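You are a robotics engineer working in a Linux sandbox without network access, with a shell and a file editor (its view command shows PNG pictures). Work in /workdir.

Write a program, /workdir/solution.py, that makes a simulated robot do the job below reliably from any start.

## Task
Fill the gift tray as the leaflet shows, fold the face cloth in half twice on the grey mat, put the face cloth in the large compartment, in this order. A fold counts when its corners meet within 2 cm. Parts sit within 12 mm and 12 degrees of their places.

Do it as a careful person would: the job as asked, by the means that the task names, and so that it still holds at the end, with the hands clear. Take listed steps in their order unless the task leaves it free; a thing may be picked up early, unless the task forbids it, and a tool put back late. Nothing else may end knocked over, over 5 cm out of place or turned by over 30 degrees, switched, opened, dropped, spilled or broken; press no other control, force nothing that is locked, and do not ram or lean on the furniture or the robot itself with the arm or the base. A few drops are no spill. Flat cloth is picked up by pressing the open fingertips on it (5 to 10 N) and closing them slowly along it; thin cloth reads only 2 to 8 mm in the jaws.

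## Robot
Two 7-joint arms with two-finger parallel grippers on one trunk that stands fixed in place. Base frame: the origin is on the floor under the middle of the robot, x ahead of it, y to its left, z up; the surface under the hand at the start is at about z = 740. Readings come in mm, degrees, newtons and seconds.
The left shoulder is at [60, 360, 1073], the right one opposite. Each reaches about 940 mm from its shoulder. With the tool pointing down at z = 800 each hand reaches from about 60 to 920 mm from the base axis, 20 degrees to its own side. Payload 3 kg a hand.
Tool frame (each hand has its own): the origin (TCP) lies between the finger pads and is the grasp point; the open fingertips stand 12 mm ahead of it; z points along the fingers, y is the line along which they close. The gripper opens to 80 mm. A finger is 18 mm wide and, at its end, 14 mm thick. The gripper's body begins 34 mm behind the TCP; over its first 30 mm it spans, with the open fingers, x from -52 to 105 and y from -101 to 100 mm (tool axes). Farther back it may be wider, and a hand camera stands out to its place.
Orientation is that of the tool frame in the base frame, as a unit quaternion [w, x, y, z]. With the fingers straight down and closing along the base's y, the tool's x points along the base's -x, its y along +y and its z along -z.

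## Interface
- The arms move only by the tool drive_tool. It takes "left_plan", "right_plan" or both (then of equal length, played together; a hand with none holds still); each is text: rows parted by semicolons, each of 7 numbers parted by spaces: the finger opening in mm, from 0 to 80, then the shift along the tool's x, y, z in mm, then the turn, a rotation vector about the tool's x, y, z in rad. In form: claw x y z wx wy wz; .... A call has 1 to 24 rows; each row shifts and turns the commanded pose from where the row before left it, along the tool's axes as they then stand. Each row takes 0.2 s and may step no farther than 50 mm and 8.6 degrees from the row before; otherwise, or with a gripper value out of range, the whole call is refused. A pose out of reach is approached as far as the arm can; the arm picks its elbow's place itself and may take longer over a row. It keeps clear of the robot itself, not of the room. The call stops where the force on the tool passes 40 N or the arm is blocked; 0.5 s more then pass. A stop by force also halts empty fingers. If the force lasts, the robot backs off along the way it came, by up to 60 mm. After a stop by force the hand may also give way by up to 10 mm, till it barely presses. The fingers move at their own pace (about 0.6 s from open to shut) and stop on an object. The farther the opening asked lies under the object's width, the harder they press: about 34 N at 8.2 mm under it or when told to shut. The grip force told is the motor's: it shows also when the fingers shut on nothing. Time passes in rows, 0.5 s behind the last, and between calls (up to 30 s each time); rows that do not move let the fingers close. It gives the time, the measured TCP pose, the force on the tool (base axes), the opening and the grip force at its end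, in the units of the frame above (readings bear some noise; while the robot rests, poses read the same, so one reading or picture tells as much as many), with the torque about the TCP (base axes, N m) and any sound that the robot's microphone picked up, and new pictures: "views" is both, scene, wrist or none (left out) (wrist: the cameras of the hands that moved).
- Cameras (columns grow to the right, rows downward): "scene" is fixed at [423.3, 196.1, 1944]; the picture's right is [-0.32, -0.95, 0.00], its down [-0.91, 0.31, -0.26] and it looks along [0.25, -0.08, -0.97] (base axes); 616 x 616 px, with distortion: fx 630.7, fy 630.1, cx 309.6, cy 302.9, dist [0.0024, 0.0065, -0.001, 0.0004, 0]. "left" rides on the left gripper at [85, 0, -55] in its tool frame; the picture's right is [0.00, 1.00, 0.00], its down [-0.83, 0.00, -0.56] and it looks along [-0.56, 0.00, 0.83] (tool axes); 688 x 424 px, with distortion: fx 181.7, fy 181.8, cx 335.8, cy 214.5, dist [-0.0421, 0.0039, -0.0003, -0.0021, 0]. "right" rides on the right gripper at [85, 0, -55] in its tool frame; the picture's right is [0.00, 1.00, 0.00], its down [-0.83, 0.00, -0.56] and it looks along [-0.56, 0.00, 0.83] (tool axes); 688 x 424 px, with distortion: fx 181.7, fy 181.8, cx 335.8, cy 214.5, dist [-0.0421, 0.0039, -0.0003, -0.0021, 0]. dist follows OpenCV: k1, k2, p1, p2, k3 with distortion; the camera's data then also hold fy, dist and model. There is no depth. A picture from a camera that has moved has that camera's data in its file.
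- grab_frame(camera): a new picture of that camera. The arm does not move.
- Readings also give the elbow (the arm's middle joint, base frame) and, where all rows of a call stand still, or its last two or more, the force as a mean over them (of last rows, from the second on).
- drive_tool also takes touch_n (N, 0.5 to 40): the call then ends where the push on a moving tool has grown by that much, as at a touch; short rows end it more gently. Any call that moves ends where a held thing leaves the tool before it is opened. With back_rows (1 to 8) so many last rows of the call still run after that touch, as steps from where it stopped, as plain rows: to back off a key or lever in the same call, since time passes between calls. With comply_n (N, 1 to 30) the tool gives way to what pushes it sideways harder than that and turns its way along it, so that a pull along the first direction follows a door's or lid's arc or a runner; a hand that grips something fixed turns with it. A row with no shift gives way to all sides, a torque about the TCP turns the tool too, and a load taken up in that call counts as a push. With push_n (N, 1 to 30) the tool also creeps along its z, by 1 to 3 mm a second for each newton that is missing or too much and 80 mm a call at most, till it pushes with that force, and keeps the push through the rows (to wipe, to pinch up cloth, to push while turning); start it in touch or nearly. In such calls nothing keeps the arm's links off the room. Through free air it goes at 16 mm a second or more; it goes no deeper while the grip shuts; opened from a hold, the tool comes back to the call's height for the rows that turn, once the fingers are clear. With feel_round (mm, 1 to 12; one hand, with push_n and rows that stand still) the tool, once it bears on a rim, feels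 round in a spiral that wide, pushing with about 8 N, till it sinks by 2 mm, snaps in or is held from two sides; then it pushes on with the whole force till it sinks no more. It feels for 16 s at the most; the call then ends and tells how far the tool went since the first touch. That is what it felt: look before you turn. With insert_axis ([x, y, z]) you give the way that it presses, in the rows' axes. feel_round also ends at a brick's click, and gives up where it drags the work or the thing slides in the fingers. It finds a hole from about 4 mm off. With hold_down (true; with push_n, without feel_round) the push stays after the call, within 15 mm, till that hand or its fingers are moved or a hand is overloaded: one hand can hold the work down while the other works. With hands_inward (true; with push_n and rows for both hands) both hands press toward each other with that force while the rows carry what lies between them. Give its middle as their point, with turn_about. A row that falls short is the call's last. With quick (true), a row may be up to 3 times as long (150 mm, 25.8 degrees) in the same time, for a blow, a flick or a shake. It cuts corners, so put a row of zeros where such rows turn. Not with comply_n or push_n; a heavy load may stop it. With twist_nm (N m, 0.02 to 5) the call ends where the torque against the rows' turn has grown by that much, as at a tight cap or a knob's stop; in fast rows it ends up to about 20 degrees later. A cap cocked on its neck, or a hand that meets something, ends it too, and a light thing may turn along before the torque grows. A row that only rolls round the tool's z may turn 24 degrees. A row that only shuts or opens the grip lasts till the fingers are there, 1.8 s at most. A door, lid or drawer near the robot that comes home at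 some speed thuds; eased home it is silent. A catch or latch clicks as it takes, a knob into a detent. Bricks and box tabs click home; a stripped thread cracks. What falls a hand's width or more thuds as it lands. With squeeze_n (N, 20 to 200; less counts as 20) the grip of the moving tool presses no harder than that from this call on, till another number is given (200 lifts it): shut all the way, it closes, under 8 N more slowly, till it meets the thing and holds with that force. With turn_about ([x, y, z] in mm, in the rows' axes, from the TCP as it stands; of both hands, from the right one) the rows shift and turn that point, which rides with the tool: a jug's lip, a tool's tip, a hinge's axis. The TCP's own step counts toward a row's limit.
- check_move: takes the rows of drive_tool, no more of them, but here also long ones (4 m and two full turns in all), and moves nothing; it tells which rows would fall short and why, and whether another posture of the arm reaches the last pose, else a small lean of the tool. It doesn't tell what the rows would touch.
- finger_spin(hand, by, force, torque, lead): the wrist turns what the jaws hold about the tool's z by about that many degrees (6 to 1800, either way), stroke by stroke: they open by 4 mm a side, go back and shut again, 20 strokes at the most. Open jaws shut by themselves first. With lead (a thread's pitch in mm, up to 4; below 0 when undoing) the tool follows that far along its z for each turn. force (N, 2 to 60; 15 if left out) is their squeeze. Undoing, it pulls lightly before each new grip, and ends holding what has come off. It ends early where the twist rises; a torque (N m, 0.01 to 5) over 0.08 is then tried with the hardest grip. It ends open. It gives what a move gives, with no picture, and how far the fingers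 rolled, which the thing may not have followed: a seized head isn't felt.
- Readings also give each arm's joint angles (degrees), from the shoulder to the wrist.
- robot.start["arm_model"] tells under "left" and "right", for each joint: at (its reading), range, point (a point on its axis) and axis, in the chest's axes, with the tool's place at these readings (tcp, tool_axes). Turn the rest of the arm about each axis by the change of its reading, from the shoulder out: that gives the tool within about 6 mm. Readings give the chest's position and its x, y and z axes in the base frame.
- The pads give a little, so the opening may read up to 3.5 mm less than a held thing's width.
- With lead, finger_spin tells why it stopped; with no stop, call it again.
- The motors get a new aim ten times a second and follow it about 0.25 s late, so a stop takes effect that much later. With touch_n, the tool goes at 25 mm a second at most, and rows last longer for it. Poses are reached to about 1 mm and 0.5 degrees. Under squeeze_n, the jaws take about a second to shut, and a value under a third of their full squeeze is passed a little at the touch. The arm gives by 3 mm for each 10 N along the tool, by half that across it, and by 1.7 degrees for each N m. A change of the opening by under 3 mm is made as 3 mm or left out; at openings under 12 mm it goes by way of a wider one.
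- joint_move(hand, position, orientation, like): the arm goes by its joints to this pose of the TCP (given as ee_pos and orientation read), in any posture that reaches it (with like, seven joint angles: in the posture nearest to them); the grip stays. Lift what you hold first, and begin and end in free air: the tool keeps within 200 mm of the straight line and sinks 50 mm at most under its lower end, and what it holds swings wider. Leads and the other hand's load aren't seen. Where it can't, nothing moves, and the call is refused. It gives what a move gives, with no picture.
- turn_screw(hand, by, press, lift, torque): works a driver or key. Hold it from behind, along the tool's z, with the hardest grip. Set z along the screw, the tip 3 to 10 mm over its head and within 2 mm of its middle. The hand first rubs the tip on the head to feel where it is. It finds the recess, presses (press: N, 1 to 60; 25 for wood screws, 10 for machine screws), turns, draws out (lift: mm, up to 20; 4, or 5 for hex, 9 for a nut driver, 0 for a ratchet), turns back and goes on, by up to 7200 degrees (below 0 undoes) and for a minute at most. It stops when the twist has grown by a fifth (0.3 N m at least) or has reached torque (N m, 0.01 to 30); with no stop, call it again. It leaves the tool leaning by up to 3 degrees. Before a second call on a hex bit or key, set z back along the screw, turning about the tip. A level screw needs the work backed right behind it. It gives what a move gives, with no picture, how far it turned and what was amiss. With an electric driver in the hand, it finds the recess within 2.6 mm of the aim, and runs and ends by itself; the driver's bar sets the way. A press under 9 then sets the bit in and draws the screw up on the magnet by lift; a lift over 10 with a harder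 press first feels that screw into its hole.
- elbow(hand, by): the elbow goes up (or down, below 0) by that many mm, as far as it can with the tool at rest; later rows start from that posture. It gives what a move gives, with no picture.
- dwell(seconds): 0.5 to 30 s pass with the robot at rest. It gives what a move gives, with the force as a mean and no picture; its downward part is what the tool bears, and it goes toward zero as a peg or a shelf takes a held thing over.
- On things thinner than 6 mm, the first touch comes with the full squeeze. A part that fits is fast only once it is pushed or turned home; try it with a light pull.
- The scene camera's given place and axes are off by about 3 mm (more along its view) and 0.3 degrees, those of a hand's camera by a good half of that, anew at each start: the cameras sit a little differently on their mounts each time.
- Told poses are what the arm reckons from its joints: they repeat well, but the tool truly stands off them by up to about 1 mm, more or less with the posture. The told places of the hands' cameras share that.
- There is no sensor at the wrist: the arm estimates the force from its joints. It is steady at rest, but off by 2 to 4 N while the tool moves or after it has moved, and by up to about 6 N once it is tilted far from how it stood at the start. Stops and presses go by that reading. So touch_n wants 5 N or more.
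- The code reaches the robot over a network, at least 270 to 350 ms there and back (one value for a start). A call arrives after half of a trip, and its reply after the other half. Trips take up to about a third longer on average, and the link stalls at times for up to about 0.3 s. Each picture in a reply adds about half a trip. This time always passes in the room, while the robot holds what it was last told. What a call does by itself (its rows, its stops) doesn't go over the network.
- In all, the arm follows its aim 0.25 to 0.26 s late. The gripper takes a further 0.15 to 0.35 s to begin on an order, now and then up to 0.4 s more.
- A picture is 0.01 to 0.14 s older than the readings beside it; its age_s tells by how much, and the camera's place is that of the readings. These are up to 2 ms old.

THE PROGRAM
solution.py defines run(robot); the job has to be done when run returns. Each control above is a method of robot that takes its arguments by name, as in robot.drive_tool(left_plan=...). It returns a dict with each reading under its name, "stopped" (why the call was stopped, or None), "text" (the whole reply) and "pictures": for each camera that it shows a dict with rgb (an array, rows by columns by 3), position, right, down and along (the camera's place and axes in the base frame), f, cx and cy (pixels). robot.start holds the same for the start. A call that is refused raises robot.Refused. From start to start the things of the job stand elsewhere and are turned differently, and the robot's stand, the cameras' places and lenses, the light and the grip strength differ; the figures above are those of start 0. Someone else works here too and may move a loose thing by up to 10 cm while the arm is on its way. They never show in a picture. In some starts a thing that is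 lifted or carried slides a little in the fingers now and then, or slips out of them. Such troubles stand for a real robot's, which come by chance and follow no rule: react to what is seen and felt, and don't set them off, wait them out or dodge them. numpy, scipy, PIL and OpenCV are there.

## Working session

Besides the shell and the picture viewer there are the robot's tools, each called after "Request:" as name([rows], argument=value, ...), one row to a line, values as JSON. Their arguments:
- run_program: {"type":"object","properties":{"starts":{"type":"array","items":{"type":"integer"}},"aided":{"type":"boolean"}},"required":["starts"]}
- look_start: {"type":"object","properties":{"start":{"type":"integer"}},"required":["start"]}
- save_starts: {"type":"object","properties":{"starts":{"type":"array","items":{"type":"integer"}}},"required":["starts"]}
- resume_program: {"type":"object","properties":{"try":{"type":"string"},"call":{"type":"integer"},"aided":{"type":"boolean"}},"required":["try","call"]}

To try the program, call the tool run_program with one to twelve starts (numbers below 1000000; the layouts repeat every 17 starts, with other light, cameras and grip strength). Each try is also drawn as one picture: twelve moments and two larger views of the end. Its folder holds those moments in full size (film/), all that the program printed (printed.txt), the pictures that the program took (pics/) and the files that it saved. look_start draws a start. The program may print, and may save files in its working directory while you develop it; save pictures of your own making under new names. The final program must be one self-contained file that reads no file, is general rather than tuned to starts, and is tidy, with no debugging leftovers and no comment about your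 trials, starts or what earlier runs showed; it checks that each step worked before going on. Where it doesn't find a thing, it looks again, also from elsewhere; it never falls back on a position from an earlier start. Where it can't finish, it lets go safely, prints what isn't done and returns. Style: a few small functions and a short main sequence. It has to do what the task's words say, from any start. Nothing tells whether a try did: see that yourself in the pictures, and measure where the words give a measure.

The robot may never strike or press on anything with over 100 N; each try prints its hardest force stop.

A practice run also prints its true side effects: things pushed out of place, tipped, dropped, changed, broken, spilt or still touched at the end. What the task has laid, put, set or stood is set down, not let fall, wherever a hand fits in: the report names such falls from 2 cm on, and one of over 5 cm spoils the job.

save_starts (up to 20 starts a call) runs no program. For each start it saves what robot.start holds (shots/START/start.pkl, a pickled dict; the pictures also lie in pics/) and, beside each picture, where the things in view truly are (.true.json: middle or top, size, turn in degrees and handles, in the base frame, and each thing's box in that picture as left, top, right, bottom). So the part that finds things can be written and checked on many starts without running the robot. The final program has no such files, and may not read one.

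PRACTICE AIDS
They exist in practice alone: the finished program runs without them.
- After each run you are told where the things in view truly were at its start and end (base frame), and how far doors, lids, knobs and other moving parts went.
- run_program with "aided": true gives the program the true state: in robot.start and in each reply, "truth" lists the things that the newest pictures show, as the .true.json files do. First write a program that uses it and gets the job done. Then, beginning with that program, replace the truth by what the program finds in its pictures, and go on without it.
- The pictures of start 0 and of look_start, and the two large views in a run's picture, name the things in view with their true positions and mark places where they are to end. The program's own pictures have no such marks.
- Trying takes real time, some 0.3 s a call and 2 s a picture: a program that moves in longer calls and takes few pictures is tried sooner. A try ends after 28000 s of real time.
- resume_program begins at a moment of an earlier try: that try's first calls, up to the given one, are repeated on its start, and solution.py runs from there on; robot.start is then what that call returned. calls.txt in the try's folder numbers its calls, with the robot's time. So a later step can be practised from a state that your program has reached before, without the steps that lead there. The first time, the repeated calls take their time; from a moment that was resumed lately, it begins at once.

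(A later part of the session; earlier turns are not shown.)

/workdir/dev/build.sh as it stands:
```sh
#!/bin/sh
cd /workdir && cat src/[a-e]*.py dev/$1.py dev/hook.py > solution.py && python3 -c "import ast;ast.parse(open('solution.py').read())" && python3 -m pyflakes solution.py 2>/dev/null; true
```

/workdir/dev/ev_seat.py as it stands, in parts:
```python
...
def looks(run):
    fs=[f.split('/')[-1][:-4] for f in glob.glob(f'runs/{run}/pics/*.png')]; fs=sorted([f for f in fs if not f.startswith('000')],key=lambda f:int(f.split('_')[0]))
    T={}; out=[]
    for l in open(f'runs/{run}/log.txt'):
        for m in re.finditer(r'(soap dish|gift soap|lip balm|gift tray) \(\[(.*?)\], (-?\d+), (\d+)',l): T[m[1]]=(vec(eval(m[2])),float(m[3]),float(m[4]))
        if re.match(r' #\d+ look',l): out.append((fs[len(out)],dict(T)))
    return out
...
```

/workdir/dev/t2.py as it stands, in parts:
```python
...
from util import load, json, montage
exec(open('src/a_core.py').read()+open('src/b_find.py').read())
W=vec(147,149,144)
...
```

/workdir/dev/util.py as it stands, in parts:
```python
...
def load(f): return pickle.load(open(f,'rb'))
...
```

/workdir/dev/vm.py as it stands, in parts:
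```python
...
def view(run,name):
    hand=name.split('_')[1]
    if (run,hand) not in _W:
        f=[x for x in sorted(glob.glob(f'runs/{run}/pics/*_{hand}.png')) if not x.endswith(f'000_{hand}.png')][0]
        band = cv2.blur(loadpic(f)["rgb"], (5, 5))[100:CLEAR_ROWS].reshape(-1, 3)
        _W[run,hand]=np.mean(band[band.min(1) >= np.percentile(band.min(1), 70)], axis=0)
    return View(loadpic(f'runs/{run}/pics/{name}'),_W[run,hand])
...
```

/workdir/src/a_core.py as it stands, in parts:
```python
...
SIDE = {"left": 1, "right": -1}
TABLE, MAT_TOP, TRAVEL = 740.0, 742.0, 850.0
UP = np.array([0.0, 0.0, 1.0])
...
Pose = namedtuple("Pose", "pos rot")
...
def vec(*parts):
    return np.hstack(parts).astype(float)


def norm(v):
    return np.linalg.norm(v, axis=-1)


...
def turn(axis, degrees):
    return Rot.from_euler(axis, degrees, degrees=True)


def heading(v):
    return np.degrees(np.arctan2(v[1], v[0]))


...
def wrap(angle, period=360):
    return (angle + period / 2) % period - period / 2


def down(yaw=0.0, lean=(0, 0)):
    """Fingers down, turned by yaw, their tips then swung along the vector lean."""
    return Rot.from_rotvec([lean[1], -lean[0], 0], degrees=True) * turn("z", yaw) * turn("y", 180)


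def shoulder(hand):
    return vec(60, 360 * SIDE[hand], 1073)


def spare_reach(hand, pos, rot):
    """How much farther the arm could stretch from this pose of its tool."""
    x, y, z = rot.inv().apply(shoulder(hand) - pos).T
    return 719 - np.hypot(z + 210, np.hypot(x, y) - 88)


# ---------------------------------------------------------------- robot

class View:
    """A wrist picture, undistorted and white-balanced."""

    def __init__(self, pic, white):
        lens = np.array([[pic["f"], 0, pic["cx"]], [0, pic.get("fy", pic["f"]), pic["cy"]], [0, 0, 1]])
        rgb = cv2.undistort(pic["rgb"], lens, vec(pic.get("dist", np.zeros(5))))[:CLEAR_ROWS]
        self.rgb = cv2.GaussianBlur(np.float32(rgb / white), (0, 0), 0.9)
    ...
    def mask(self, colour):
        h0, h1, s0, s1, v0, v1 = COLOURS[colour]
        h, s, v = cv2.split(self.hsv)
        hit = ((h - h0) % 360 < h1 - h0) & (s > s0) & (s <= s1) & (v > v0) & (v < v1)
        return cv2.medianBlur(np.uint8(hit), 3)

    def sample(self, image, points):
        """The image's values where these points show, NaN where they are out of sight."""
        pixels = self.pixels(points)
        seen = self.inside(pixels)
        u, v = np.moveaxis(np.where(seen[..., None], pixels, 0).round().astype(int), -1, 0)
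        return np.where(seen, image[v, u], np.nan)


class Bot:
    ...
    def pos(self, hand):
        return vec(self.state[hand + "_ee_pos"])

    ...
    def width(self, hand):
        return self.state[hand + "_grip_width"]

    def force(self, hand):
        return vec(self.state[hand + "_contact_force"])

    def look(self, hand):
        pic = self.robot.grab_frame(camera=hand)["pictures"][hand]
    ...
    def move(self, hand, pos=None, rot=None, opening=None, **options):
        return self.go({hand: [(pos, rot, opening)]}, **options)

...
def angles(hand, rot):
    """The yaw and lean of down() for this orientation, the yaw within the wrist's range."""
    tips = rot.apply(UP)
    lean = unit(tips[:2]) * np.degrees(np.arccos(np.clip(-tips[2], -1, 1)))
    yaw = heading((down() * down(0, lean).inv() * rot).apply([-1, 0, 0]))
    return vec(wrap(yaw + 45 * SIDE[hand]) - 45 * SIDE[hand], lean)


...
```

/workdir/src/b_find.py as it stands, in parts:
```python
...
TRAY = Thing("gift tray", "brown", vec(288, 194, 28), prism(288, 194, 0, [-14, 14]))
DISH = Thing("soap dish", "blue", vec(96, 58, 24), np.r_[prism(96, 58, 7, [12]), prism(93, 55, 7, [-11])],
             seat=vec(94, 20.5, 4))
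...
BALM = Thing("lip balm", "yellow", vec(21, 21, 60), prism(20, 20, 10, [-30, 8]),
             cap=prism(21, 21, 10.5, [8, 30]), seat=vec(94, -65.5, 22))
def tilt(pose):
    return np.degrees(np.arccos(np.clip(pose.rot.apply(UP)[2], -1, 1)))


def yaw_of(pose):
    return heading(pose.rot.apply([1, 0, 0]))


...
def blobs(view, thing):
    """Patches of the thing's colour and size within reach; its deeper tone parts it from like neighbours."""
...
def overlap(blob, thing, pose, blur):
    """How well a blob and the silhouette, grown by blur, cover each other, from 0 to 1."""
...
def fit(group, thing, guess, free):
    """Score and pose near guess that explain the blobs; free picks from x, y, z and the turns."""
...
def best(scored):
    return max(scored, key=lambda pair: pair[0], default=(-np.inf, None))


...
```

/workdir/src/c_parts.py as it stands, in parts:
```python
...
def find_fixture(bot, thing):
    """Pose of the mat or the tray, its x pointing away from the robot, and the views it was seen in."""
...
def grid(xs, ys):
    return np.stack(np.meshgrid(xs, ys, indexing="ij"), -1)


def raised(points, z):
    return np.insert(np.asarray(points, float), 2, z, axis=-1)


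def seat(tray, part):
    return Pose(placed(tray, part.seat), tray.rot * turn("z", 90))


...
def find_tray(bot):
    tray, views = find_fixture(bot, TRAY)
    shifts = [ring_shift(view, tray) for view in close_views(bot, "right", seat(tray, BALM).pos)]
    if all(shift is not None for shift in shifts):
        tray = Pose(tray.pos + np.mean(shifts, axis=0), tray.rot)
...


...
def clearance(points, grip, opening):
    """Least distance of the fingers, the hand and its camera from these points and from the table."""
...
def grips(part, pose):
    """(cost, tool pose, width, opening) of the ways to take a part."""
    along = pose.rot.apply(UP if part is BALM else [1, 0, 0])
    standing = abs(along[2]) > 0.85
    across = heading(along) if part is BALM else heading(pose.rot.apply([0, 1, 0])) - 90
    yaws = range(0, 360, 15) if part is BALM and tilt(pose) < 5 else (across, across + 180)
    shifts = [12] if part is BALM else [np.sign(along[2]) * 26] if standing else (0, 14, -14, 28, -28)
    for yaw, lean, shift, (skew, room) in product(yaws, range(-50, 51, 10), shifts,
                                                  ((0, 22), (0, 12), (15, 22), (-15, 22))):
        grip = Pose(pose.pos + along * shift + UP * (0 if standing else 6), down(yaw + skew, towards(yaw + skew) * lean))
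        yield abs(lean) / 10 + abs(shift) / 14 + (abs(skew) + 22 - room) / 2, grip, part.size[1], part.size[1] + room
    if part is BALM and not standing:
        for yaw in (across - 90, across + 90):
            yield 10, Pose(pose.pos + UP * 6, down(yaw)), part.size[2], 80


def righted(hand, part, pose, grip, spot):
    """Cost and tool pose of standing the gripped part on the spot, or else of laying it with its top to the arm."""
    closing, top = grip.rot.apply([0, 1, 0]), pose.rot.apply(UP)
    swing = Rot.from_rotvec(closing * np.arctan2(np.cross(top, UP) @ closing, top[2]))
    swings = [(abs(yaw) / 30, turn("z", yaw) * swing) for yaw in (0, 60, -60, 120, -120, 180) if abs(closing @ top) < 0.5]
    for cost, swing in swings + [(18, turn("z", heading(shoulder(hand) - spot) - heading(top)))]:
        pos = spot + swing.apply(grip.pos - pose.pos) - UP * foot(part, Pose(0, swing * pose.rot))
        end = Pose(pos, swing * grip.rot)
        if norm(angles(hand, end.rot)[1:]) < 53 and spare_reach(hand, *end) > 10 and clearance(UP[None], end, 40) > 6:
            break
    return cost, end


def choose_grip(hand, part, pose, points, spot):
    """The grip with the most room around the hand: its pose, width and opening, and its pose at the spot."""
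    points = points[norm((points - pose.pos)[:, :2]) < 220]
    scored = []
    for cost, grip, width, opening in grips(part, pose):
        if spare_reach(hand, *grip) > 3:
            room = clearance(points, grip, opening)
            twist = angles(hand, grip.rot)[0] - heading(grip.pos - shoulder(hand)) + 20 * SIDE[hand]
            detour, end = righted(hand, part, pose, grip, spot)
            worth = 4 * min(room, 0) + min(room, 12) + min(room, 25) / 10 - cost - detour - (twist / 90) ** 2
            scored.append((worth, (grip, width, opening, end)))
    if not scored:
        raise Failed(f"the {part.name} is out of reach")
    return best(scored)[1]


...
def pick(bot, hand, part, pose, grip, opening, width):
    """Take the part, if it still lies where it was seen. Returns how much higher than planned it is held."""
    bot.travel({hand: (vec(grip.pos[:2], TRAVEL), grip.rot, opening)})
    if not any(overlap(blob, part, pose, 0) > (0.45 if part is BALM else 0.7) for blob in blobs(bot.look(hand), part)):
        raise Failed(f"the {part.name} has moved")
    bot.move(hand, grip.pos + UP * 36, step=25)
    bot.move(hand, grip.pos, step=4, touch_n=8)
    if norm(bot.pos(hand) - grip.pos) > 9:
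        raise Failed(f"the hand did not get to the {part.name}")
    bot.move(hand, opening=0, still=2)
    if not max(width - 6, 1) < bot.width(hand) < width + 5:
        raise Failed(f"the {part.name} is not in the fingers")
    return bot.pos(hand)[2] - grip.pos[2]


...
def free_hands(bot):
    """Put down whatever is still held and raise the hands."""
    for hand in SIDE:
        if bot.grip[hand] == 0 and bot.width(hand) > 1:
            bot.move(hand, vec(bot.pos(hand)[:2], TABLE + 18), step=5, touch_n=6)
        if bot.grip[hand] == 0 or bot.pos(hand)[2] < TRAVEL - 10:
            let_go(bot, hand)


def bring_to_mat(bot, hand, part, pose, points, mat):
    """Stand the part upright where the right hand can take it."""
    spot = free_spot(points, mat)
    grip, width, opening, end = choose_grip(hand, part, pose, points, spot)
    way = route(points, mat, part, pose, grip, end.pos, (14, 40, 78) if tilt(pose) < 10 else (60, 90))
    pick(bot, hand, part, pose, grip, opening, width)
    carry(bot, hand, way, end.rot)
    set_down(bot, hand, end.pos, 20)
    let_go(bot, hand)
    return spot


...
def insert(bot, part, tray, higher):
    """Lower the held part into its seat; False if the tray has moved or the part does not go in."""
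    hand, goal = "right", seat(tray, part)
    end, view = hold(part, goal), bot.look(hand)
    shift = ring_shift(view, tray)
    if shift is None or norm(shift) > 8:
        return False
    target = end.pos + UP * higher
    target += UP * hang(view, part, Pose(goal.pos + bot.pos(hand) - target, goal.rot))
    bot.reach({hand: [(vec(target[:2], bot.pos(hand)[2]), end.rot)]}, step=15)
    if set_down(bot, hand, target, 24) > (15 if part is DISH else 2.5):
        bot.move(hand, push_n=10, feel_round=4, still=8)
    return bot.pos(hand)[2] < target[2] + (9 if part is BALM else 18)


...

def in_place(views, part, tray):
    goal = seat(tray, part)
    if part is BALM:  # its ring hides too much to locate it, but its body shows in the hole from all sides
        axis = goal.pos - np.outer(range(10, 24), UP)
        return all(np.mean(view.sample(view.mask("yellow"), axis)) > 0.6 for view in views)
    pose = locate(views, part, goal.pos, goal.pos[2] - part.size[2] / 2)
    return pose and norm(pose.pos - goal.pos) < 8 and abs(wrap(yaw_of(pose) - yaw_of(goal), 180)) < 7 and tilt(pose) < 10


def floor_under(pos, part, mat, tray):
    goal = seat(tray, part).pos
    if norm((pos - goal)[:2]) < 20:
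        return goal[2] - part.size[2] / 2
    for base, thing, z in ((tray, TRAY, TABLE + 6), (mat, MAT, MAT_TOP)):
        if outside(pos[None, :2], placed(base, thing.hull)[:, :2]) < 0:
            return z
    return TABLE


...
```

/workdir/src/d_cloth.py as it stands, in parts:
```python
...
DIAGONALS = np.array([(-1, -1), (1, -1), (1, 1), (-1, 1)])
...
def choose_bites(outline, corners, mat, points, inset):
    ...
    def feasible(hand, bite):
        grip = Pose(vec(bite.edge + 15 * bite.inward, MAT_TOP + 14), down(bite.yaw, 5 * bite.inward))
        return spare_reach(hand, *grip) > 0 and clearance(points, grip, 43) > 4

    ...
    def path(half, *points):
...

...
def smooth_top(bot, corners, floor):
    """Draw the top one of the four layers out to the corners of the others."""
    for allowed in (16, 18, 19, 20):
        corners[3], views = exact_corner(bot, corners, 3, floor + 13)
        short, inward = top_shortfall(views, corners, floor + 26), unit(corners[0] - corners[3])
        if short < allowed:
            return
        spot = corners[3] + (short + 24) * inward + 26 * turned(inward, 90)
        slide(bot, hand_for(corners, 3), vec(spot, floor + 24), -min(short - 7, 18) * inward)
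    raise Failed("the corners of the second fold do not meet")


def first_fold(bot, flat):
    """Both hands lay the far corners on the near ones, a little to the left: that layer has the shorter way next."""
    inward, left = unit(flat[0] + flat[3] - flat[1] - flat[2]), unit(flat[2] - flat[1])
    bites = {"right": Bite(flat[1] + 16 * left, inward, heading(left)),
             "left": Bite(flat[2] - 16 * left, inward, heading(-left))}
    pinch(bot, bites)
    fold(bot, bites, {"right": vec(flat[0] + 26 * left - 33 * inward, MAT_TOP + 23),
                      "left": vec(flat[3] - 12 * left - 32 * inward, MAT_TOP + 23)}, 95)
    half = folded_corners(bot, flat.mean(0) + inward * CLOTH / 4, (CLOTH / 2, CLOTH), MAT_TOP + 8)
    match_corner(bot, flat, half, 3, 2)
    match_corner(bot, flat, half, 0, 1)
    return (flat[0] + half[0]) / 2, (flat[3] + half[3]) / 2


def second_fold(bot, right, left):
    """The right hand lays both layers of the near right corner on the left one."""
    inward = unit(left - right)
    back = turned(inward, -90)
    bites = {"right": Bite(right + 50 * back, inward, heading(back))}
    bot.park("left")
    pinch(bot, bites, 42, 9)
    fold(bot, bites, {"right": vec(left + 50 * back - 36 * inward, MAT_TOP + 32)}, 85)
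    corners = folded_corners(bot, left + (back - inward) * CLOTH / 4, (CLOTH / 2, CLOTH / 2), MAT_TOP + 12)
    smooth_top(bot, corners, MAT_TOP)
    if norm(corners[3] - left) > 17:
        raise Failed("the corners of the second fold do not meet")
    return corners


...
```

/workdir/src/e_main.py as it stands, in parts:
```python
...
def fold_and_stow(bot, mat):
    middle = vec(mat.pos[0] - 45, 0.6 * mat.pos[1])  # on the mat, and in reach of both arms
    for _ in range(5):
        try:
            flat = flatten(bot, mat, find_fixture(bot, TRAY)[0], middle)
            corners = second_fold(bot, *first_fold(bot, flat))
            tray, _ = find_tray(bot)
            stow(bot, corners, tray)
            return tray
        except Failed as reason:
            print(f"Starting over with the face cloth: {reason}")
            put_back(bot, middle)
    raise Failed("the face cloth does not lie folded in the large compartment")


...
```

View /tmp/a.png

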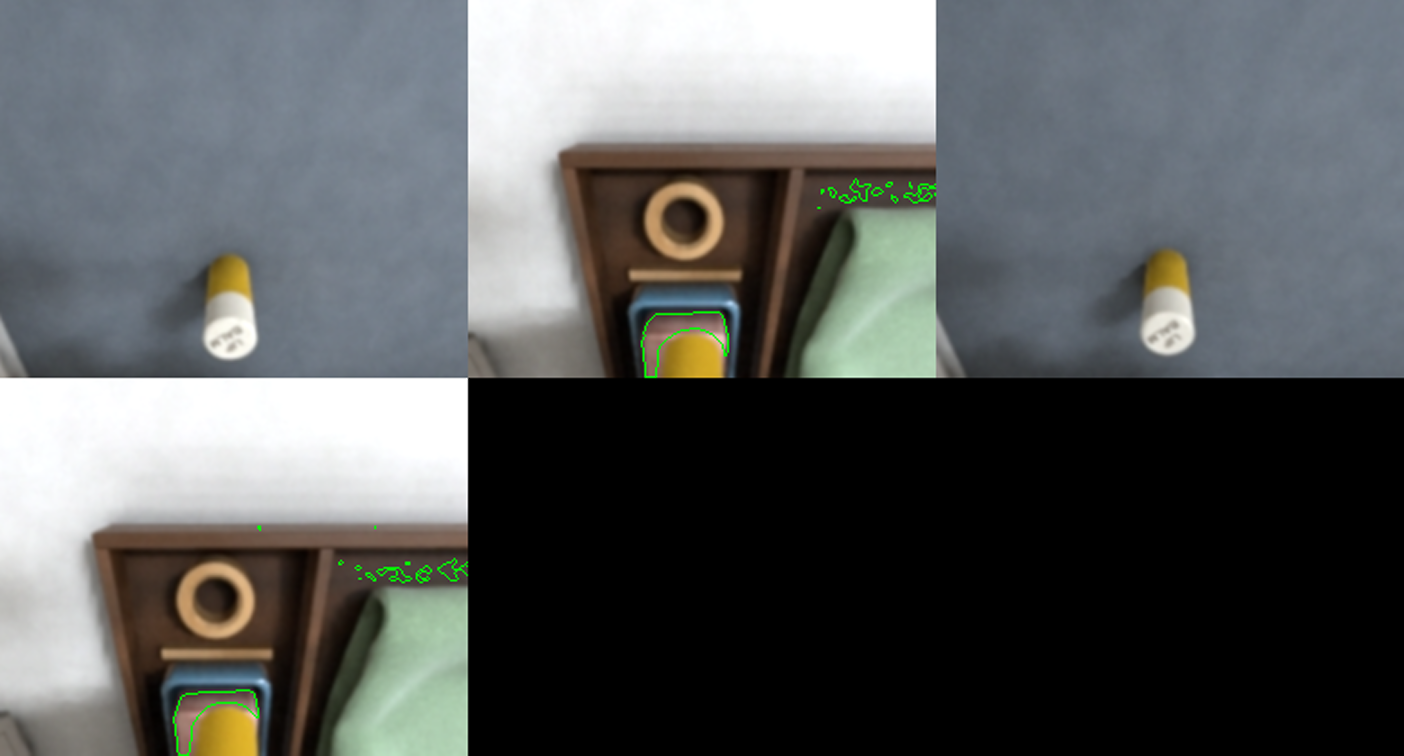

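```bash
cd /workdir; n=$(grep -n "^G short6" runs/027_start15/log.txt | cut -d: -f1); grep "locate gift tray" runs/027_start15/log.txt | tail -3;  tail -n +$n runs/027_start15/log.txt | grep -E "balm|^L|ring" | cut -c1-170 | head -30; grep -h "locate gift tray" runs/0{27,31}_start*/log.txt | sed 's/.*ERR//' | tr -d '[]' | awk '{if($1*$1>mx)mx=$1*$1; if($2*$2>my)my=$2*$2} END{print sqrt(mx),sqrt(my)}'
```

```text
  > locate gift tray [ 621.3 -275.6  754. ] yaw -0 tilt 0 ERR [-3.7 -0.6  0. ] -0.0 (0.3s)
  > locate gift tray [ 621.1 -275.8  754. ] yaw 0 tilt 0 ERR [-3.9 -0.8  0. ] 0.0 (0.1s)
  > locate gift tray [ 621.  -275.8  754. ] yaw 0 tilt 0 ERR [-4.  -0.8  0. ] 0.0 (0.1s)
  > ring_shift None ERR  (0.0s)
  > ring_shift None ERR  (0.0s)
  > locate lip balm [ 714.3 -343.9  763.1] yaw 8 tilt 119 ERR [ -3.7  -2.9 -12.9] -28.5 (0.4s)
  > locate lip balm [ 717.3 -342.3  776. ] yaw -76 tilt 0 ERR [-0.7 -1.3  0. ] -22.4 (0.4s)
 #763 t1571 r2066 r[ 717.1 -342.3  788.3] a[30  0  0] F[0 1 3] w20.3  lip balm ([718, -342, 776], 36, 1)
 #764 t1575 r2075 r[701.9 -30.9 864.8] a[30  0  0] F[ 1  0 -1] w20.3  soap dish ([719, -256, 758], -90, 0) lip balm ([703, -30, 852], 36, 1)
 #765 t1577 r2078 r[702.3 -31.  804.5] a[30  0  0] F[-1  1  0] w20.3  lip balm ([704, -30, 792], 36, 1)
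 #766 t1580 r2083 r[701.2 -32.  784.5] a[30  0  0] F[1 0 1] w20.3 stopped in row 10 (right hand): touch lip balm ([702, -31, 772], 36, 1)
 #767 t1582 r2085 r[701.1 -31.9 784.5] a[30  0  0] F[1 0 1] w34.3  lip balm ([703, -31, 772], 36, 0)
  > locate lip balm [705.4 -31.2 772. ] yaw -62 tilt 0 ERR [ 2.4 -0.2  0. ] -7.6 (0.4s)
 #778 t1605 r2112 r[705.6 -31.8 782.9] a[90  0  0] F[1 0 1] w20.3  lip balm ([706, -31, 772], 36, 0)
 #779 t1609 r2119 r[ 714.6 -310.8  859.5] a[90  0  0] F[0 0 1] w20.3  lip balm ([714, -310, 848], 36, 0)
 #780 look right lip balm ([715, -310, 848], 36, 0)
  > ring_shift [ 4.5 -3.8  0. ] ERR [ 0.5 -4.6  0. ] (0.0s)
 #781 t1611 r2124 r[ 715.  -341.7  858.7] a[90  0  0] F[2 0 0] w20.3  lip balm ([715, -341, 848], 36, 0)
 #782 t1612 r2127 r[ 714.9 -340.6  811.4] a[90  0  0] F[1 1 0] w20.3  lip balm ([715, -340, 800], 36, 0)
 #783 t1614 r2130 r[ 715.2 -341.2  802.8] a[90  0  0] F[ 1 -1  2] w20.3 stopped in row 5 (right hand): touch  lip balm ([715, -340, 792], 36, 0)
 #784 t1619 r2140 r[ 718.  -341.6  786.9] a[90  0  0] F[1 1 2] w20.3 stopped in row 9 (right hand): it sank and bears again, or is held from two sides; the com lip balm (
  > locate lip balm [ 717.3 -341.6  776. ] yaw -71 tilt 0 ERR [-0.7 -0.6  0. ] -17.1 (0.3s)
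 #796 t1644 r2170 r[ 717.2 -341.4  787.4] a[30  0  0] F[ 0 -1  1] w20.3  lip balm ([718, -341, 776], 36, 1)
 #797 t1648 r2178 r[701.1 -31.  865.3] a[30  0  0] F[ 0 -1  0] w20.3  soap dish ([719, -255, 758], -90, 0) lip balm ([702, -30, 854], 36, 1)
 #798 t1650 r2180 r[702.7 -31.  827.3] a[30  0  0] F[0 1 1] w0.0 stopped in row 4 (right hand): the held thing left the tool; the commanded pose is now the lip balm ([702
 #799 t1652 r2183 r[701.9 -31.  814.3] a[30  0  0] F[0 1 1] w0.0 stopped in row 8 (right hand): touch  lip balm ([702, -29, 772], 39, 0)
  > locate lip balm [705.1 -27.5 772. ] yaw 49 tilt 0 ERR [3.1 1.5 0. ] 10.4 (0.6s)
 #811 t1677 r2212 r[705.2 -27.6 782.8] a[90  0  0] F[0 0 3] w20.3  lip balm ([705, -29, 772], 39, 1)
 #812 t1681 r2218 r[ 713.8 -311.6  860.9] a[90  0  0] F[1 0 1] w20.3  lip balm ([714, -313, 850], 39, 1)
  > ring_shift [ 4.  -3.8  0. ] ERR [ 0.  -4.6  0. ] (0.0s)
 #814 t1683 r2222 r[ 715.3 -340.1  860.3] a[90  0  0] F[1 2 0] w20.3  lip balm ([715, -341, 850], 39, 1)
 #815 t1685 r2225 r[ 714.7 -342.2  810.7] a[90  0  0] F[2 0 2] w20.3  lip balm ([715, -343, 800], 39, 1)
 #816 t1687 r2228 r[ 715.3 -341.6  802.3] a[90  0  0] F[0 1 2] w20.3 stopped in row 6 (right hand): touch  lip balm ([715, -343, 792], 39, 1)
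4 2.5
```

```bash
cd /workdir; for r in 031_start3 031_start9 031_start5; do grep -m1 -B9 "^G fold" runs/$r/log.txt | sed 's/ j[-0-9,]* / /g; s/ a\[[^]]*\]//g' | cut -c1-230; done
```

```text
  > exact_corner 3 [476.6 114.9] (0.1s)
  > flatten  (1.7s)
 #268 t599 r1008 l[730.2 106.2 786.6] F[-2  0  0] w41.9 r[ 733.6 -133.3  784.9] F[-2  0  1] w41.9   
 #269 t601 r1015 l[731.3 106.1 760.1] F[-1  0  1] w41.9 r[ 734.6 -133.1  759.2] F[-1 -1  0] w41.9   
 #270 t603 r1025 l[730.6 105.6 757.1] F[-2  0  7] w41.6 r[ 734.2 -132.5  756.5] F[-4 -2  7] w41.6   
 #271 t607 r1046 l[712.4 104.8 757.6] F[ 2 -2  6] w4.2 r[ 717.8 -132.8  757.6] F[ 2 -3  8] w5.1   cloth [[483,114,745],[713,117,757],[719,-146,749],[497,-153,745]] 0.89 767.0
 #272 t611 r1071 l[507.7 103.5 763.2] F[0 1 2] w4.2 r[ 524.7 -127.9  762.5] F[ 1 -1 10] w4.8   cloth [[483,114,745],[508,116,763],[526,-141,754],[497,-153,745]] 0.47 778.0
 #273 t620 r1119 l[474.8 103.5 807.2] F[0 0 1] w65.0 r[ 490.6 -128.   804.1] F[-1 -1  0] w62.4   cloth [[483,114,745],[476,117,753],[474,-139,748],[495,-153,745]] 0.5 765.0
  > fold 
G fold 25 [[-7,3],[-21,14]] (0.1s)
  > exact_corner 3 [481.4 127. ] (0.1s)
  > flatten  (2.4s)
 #355 t779 r1359 l[732.1 111.1 788.7] F[-1  0  0] w42.0 r[ 733.6 -119.4  789.1] F[1 0 0] w43.3   
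 #356 t781 r1362 l[732.  110.6 758.2] F[-2  1  1] w42.0 r[ 733.7 -119.5  759.5] F[0 0 1] w43.3   
 #357 t783 r1367 l[732.1 110.8 757.1] F[-5  0  8] w41.9 r[ 733.8 -119.7  756.7] F[-3 -1  7] w42.8   
 #358 t787 r1380 l[714.2 110.8 757.1] F[ 3 -1  6] w5.5 r[ 716.9 -119.9  756.6] F[6 1 7] w4.3   cloth [[488,125,746],[715,122,758],[718,-132,745],[493,-143,745]] 0.92 766.0
 #359 t791 r1403 l[511.8 115.9 763.1] F[-2 -1  2] w5.0 r[ 515.4 -115.7  763.7] F[0 0 1] w4.5   cloth [[489,125,747],[513,127,764],[516,-128,752],[493,-143,745]] 0.47 772.0
 #360 t800 r1430 l[479.  116.  806.2] F[-1 -1  0] w62.6 r[ 483.6 -116.4  808. ] F[ 1  0 -1] w62.3   cloth [[488,125,745],[479,131,750],[474,-129,762],[492,-143,745]] 0.51 763.0
  > fold 
G fold 22 [[-9,6],[-18,14]] (0.1s)
  > exact_corner 3 [529.8 153.7] (0.1s)
  > flatten  (1.7s)
 #293 t639 r1084 l[780.9 140.7 785.3] F[ 0 -1  1] w43.0 r[791.8 -97.9 785.8] F[2 1 0] w43.0   
 #294 t641 r1089 l[780.8 141.  760.3] F[ 0 -2  0] w43.0 r[789.6 -96.5 759.2] F[ 1 -1  0] w43.0   
 #295 t643 r1096 l[780.9 141.1 756.8] F[-4  2  8] w42.4 r[789.7 -96.4 757.8] F[-5 -4  7] w42.2   
 #296 t647 r1115 l[763.3 139.6 756.7] F[ 4 -1  7] w4.2 r[771.4 -94.4 762.1] F[3 2 8] w3.2   cloth [[534,153,745],[764,151,758],[771,-109,763],[537,-116,745]] 0.92 768.0
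 #297 t651 r1137 l[560.1 142.  761.7] F[ 0 -5  3] w4.0 r[566.4 -91.1 764.1] F[2 4 9] w3.2   cloth [[534,153,745],[561,153,763],[566,-105,765],[537,-116,745]] 0.5 769.0
 #298 t657 r1161 l[526.9 142.  804.8] F[-1  0 -2] w65.0 r[533.2 -92.5 805.6] F[ 1  1 -1] w65.2   cloth [[529,151,745],[530,155,754],[538,-108,754],[537,-116,745]] 0.51 768.0
  > fold 
G fold 8 [[1,4],[1,8]] (0.1s)
```

```bash
cd /workdir; cat > dev/ed.py <<'E'
def edit(p,*pairs):
    s=open(p).read()
    for a,b in pairs:
        assert s.count(a)==1,(a,s.count(a)); s=s.replace(a,b)
    open(p,'w').write(s)
def between(p,a,b):
    s=open(p).read(); return s[s.index(a):s.index(b)]
E
python3 - <<'E'
import sys; sys.path.insert(0,'dev')
from ed import *
edit('src/a_core.py',('''    return 719 - np.hypot(z + 210, np.hypot(x, y) - 88)
''','''    return 719 - np.hypot(z + 210, np.hypot(x, y) - 88)


def twist(hand, pos, rot):
    """How far the last joint stands from the middle of its range."""
    return angles(hand, rot)[0] - heading(pos - shoulder(hand)) + 45 * SIDE[hand]


def reachable(hand, pose, spare):
    return spare_reach(hand, *pose) > spare and abs(twist(hand, *pose)) < 152
'''),
('''    def force(self, hand):
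        return vec(self.state[hand + "_contact_force"])

''',''))
p='src/c_parts.py'
edit(p,
('''    if part is BALM and not standing:
        for yaw in (across - 90, across + 90):
            yield 10, Pose(pose.pos + UP * 6, down(yaw)), part.size[2], 80
''','''    for yaw in (across - 90, across + 90):
        if part is DISH and tilt(pose) < 10:
            for end in (50, -50):
                yield 8, Pose(pose.pos + along * end + UP * 9.5, down(yaw)), 4, 20
        elif part is not DISH and not standing:
            yield 10, Pose(pose.pos + UP * 6, down(yaw)), part.size.max(), 80
'''),
('spare_reach(hand, *end) > 10 and','reachable(hand, end, 10) and'),
(between(p,'        if spare_reach(hand, *grip) > 3:','    if not scored:'),'''        if reachable(hand, grip, 3):
            room = clearance(points, grip, opening)
            detour, end = righted(hand, part, pose, grip, spot)
            cost += detour + (twist(hand, *grip) / 100) ** 2
            scored.append((4 * min(room, 0) + min(room, 12) + min(room, 25) / 10 - cost, (grip, width, opening, end)))
'''),
('''    bot.move(hand, grip.pos + UP * 36, step=25)
    bot.move(hand, grip.pos, step=4, touch_n=8)
''','''    if not bot.move(hand, grip.pos + UP * 24, step=5, touch_n=10):
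        bot.move(hand, grip.pos, step=4, touch_n=8)
'''),
('''        if bot.grip[hand] == 0 and bot.width(hand) > 1:
            bot.move(hand, vec(bot.pos(hand)[:2], TABLE + 18), step=5, touch_n=6)
''','''        if bot.grip[hand] == 0:
            bot.move(hand, still=2)
            if bot.width(hand) > 1:
                bot.move(hand, vec(bot.pos(hand)[:2], TABLE + 18), step=5, touch_n=6)
'''),
('(14, 40, 78)','(19, 40, 78)'),
('''    if shift is None or norm(shift) > 8:
''','''    if (shift is None or norm(shift) > 8) and not in_place([view], BALM, tray):
'''),
(between(p,'def in_place(','def floor_under'),'''def in_place(views, part, tray):
    goal = seat(tray, part)
    if part is BALM:  # its ring hides too much to locate it, but its body shows in the hole from all sides
        offsets = raised(grid(range(-6, 7, 2), range(-6, 7, 2)), 0).reshape(-1, 1, 3)
        axes = goal.pos + offsets - np.outer(range(10, 24), UP)
        return np.all([view.sample(view.mask("yellow"), axes).mean(1) > 0.6 for view in views], axis=0).any()
    group = [best((overlap(blob, part, goal, 0), blob) for blob in blobs(view, part))[1] for view in views]
    if not all(group):
        return False
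    score, pose = fit(group, part, goal, [0, 1, 2, 5])
    return score > 0.8 and norm(pose.pos - goal.pos) < 11 and abs(wrap(yaw_of(pose) - yaw_of(goal))) < 8


'''))
edit('src/d_cloth.py',
('spare_reach(hand, *grip) > 0 and','reachable(hand, grip, 0) and'),
('50 * back - 36 * inward','50 * back - 38 * inward'),
('flat[0] + 26 * left','flat[0] + 25 * left'),
('flat[3] - 12 * left','flat[3] - 13 * left'),
('(16, 18, 19, 20)','(18, 19, 20, 20)'))
edit('src/e_main.py',('tray, _ = find_tray(bot)','tray, _ = find_fixture(bot, TRAY)'))
E
dev/build.sh m_all; cat > dev/ev_seat2.py <<'E'
import sys; sys.path.insert(0,'dev')
from ev_seat import *
for run in sorted(x.split('/')[1] for r in sys.argv[1:] for x in glob.glob(f'runs/{r}_*')):
    L=[(n,T) for n,T in looks(run) if 'right' in n]; res=[]
    for (a,T),(b,_) in zip(L,L[1:]):
        tray=Pose(T['gift tray'][0],turn('z',T['gift tray'][1]+90))
        eyes=np.array([json.load(open(f'runs/{run}/pics/{n}.json'))['position'] for n in (a,b)])
        if norm(eyes.mean(0)-vec(seat(tray,BALM).pos[:2],905))>12 or norm(eyes[0]-eyes[1])>180: continue
        views=[view(run,n) for n in (a,b)]
        true=norm(T['lip balm'][0]-seat(tray,BALM).pos)<12
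        res.append('%s%d'%('Y' if true else 'n',sum(in_place(views,BALM,Pose(tray.pos+vec(d,0),tray.rot)) for d in 5*DIAGONALS)))
    print(run,*res)
E
python3 dev/ev_seat2.py 027 031
```

```text
027_start0 n0 n0 n0 n0 Y4 Y4 Y4 Y4
027_start1 n0 n0 n0 n0 Y4 Y4 Y4
027_start15 n0 n0 n0 n0 n0 n0 Y4 Y4 Y4 Y4 Y4 Y4 Y4 Y4
027_start16 n0 n0 n0 Y4 Y4 Y4
027_start2 n0 n0 n0 Y4
027_start5 n0 n0 n0
027_start6 n0 n0 n0 n0 n0 n0 Y4 Y4 Y4
027_start7 n0 n0 n0 n0 n0 Y4 Y4 Y4
027_start8 n0 n0 n0 Y4 Y4 Y4
031_start1 n0 n0 n0 Y4 Y4 Y4
031_start10 n0 n0 n0 n0 n0 Y4 Y4 Y4
031_start11 n0 n0 n0 n0 Y4 Y4 Y4
031_start2 n0 n0 n0 n0 n0 n0 n0 Y4 Y4 Y4
031_start3 n0 n0 n0 n0 Y4 Y4 Y4
031_start4 n0 n0 n0 n0 Y4 Y4 Y4 Y4 Y4 Y4 Y4 Y4 Y4 Y4 Y4 Y4 Y4 Y4 Y4
031_start5 n0 n0 n0 n0 n0 Y4 Y4 Y4
031_start9 n0 n0 n0 n0 n0 n0 n0 Y4 Y4 Y4
```

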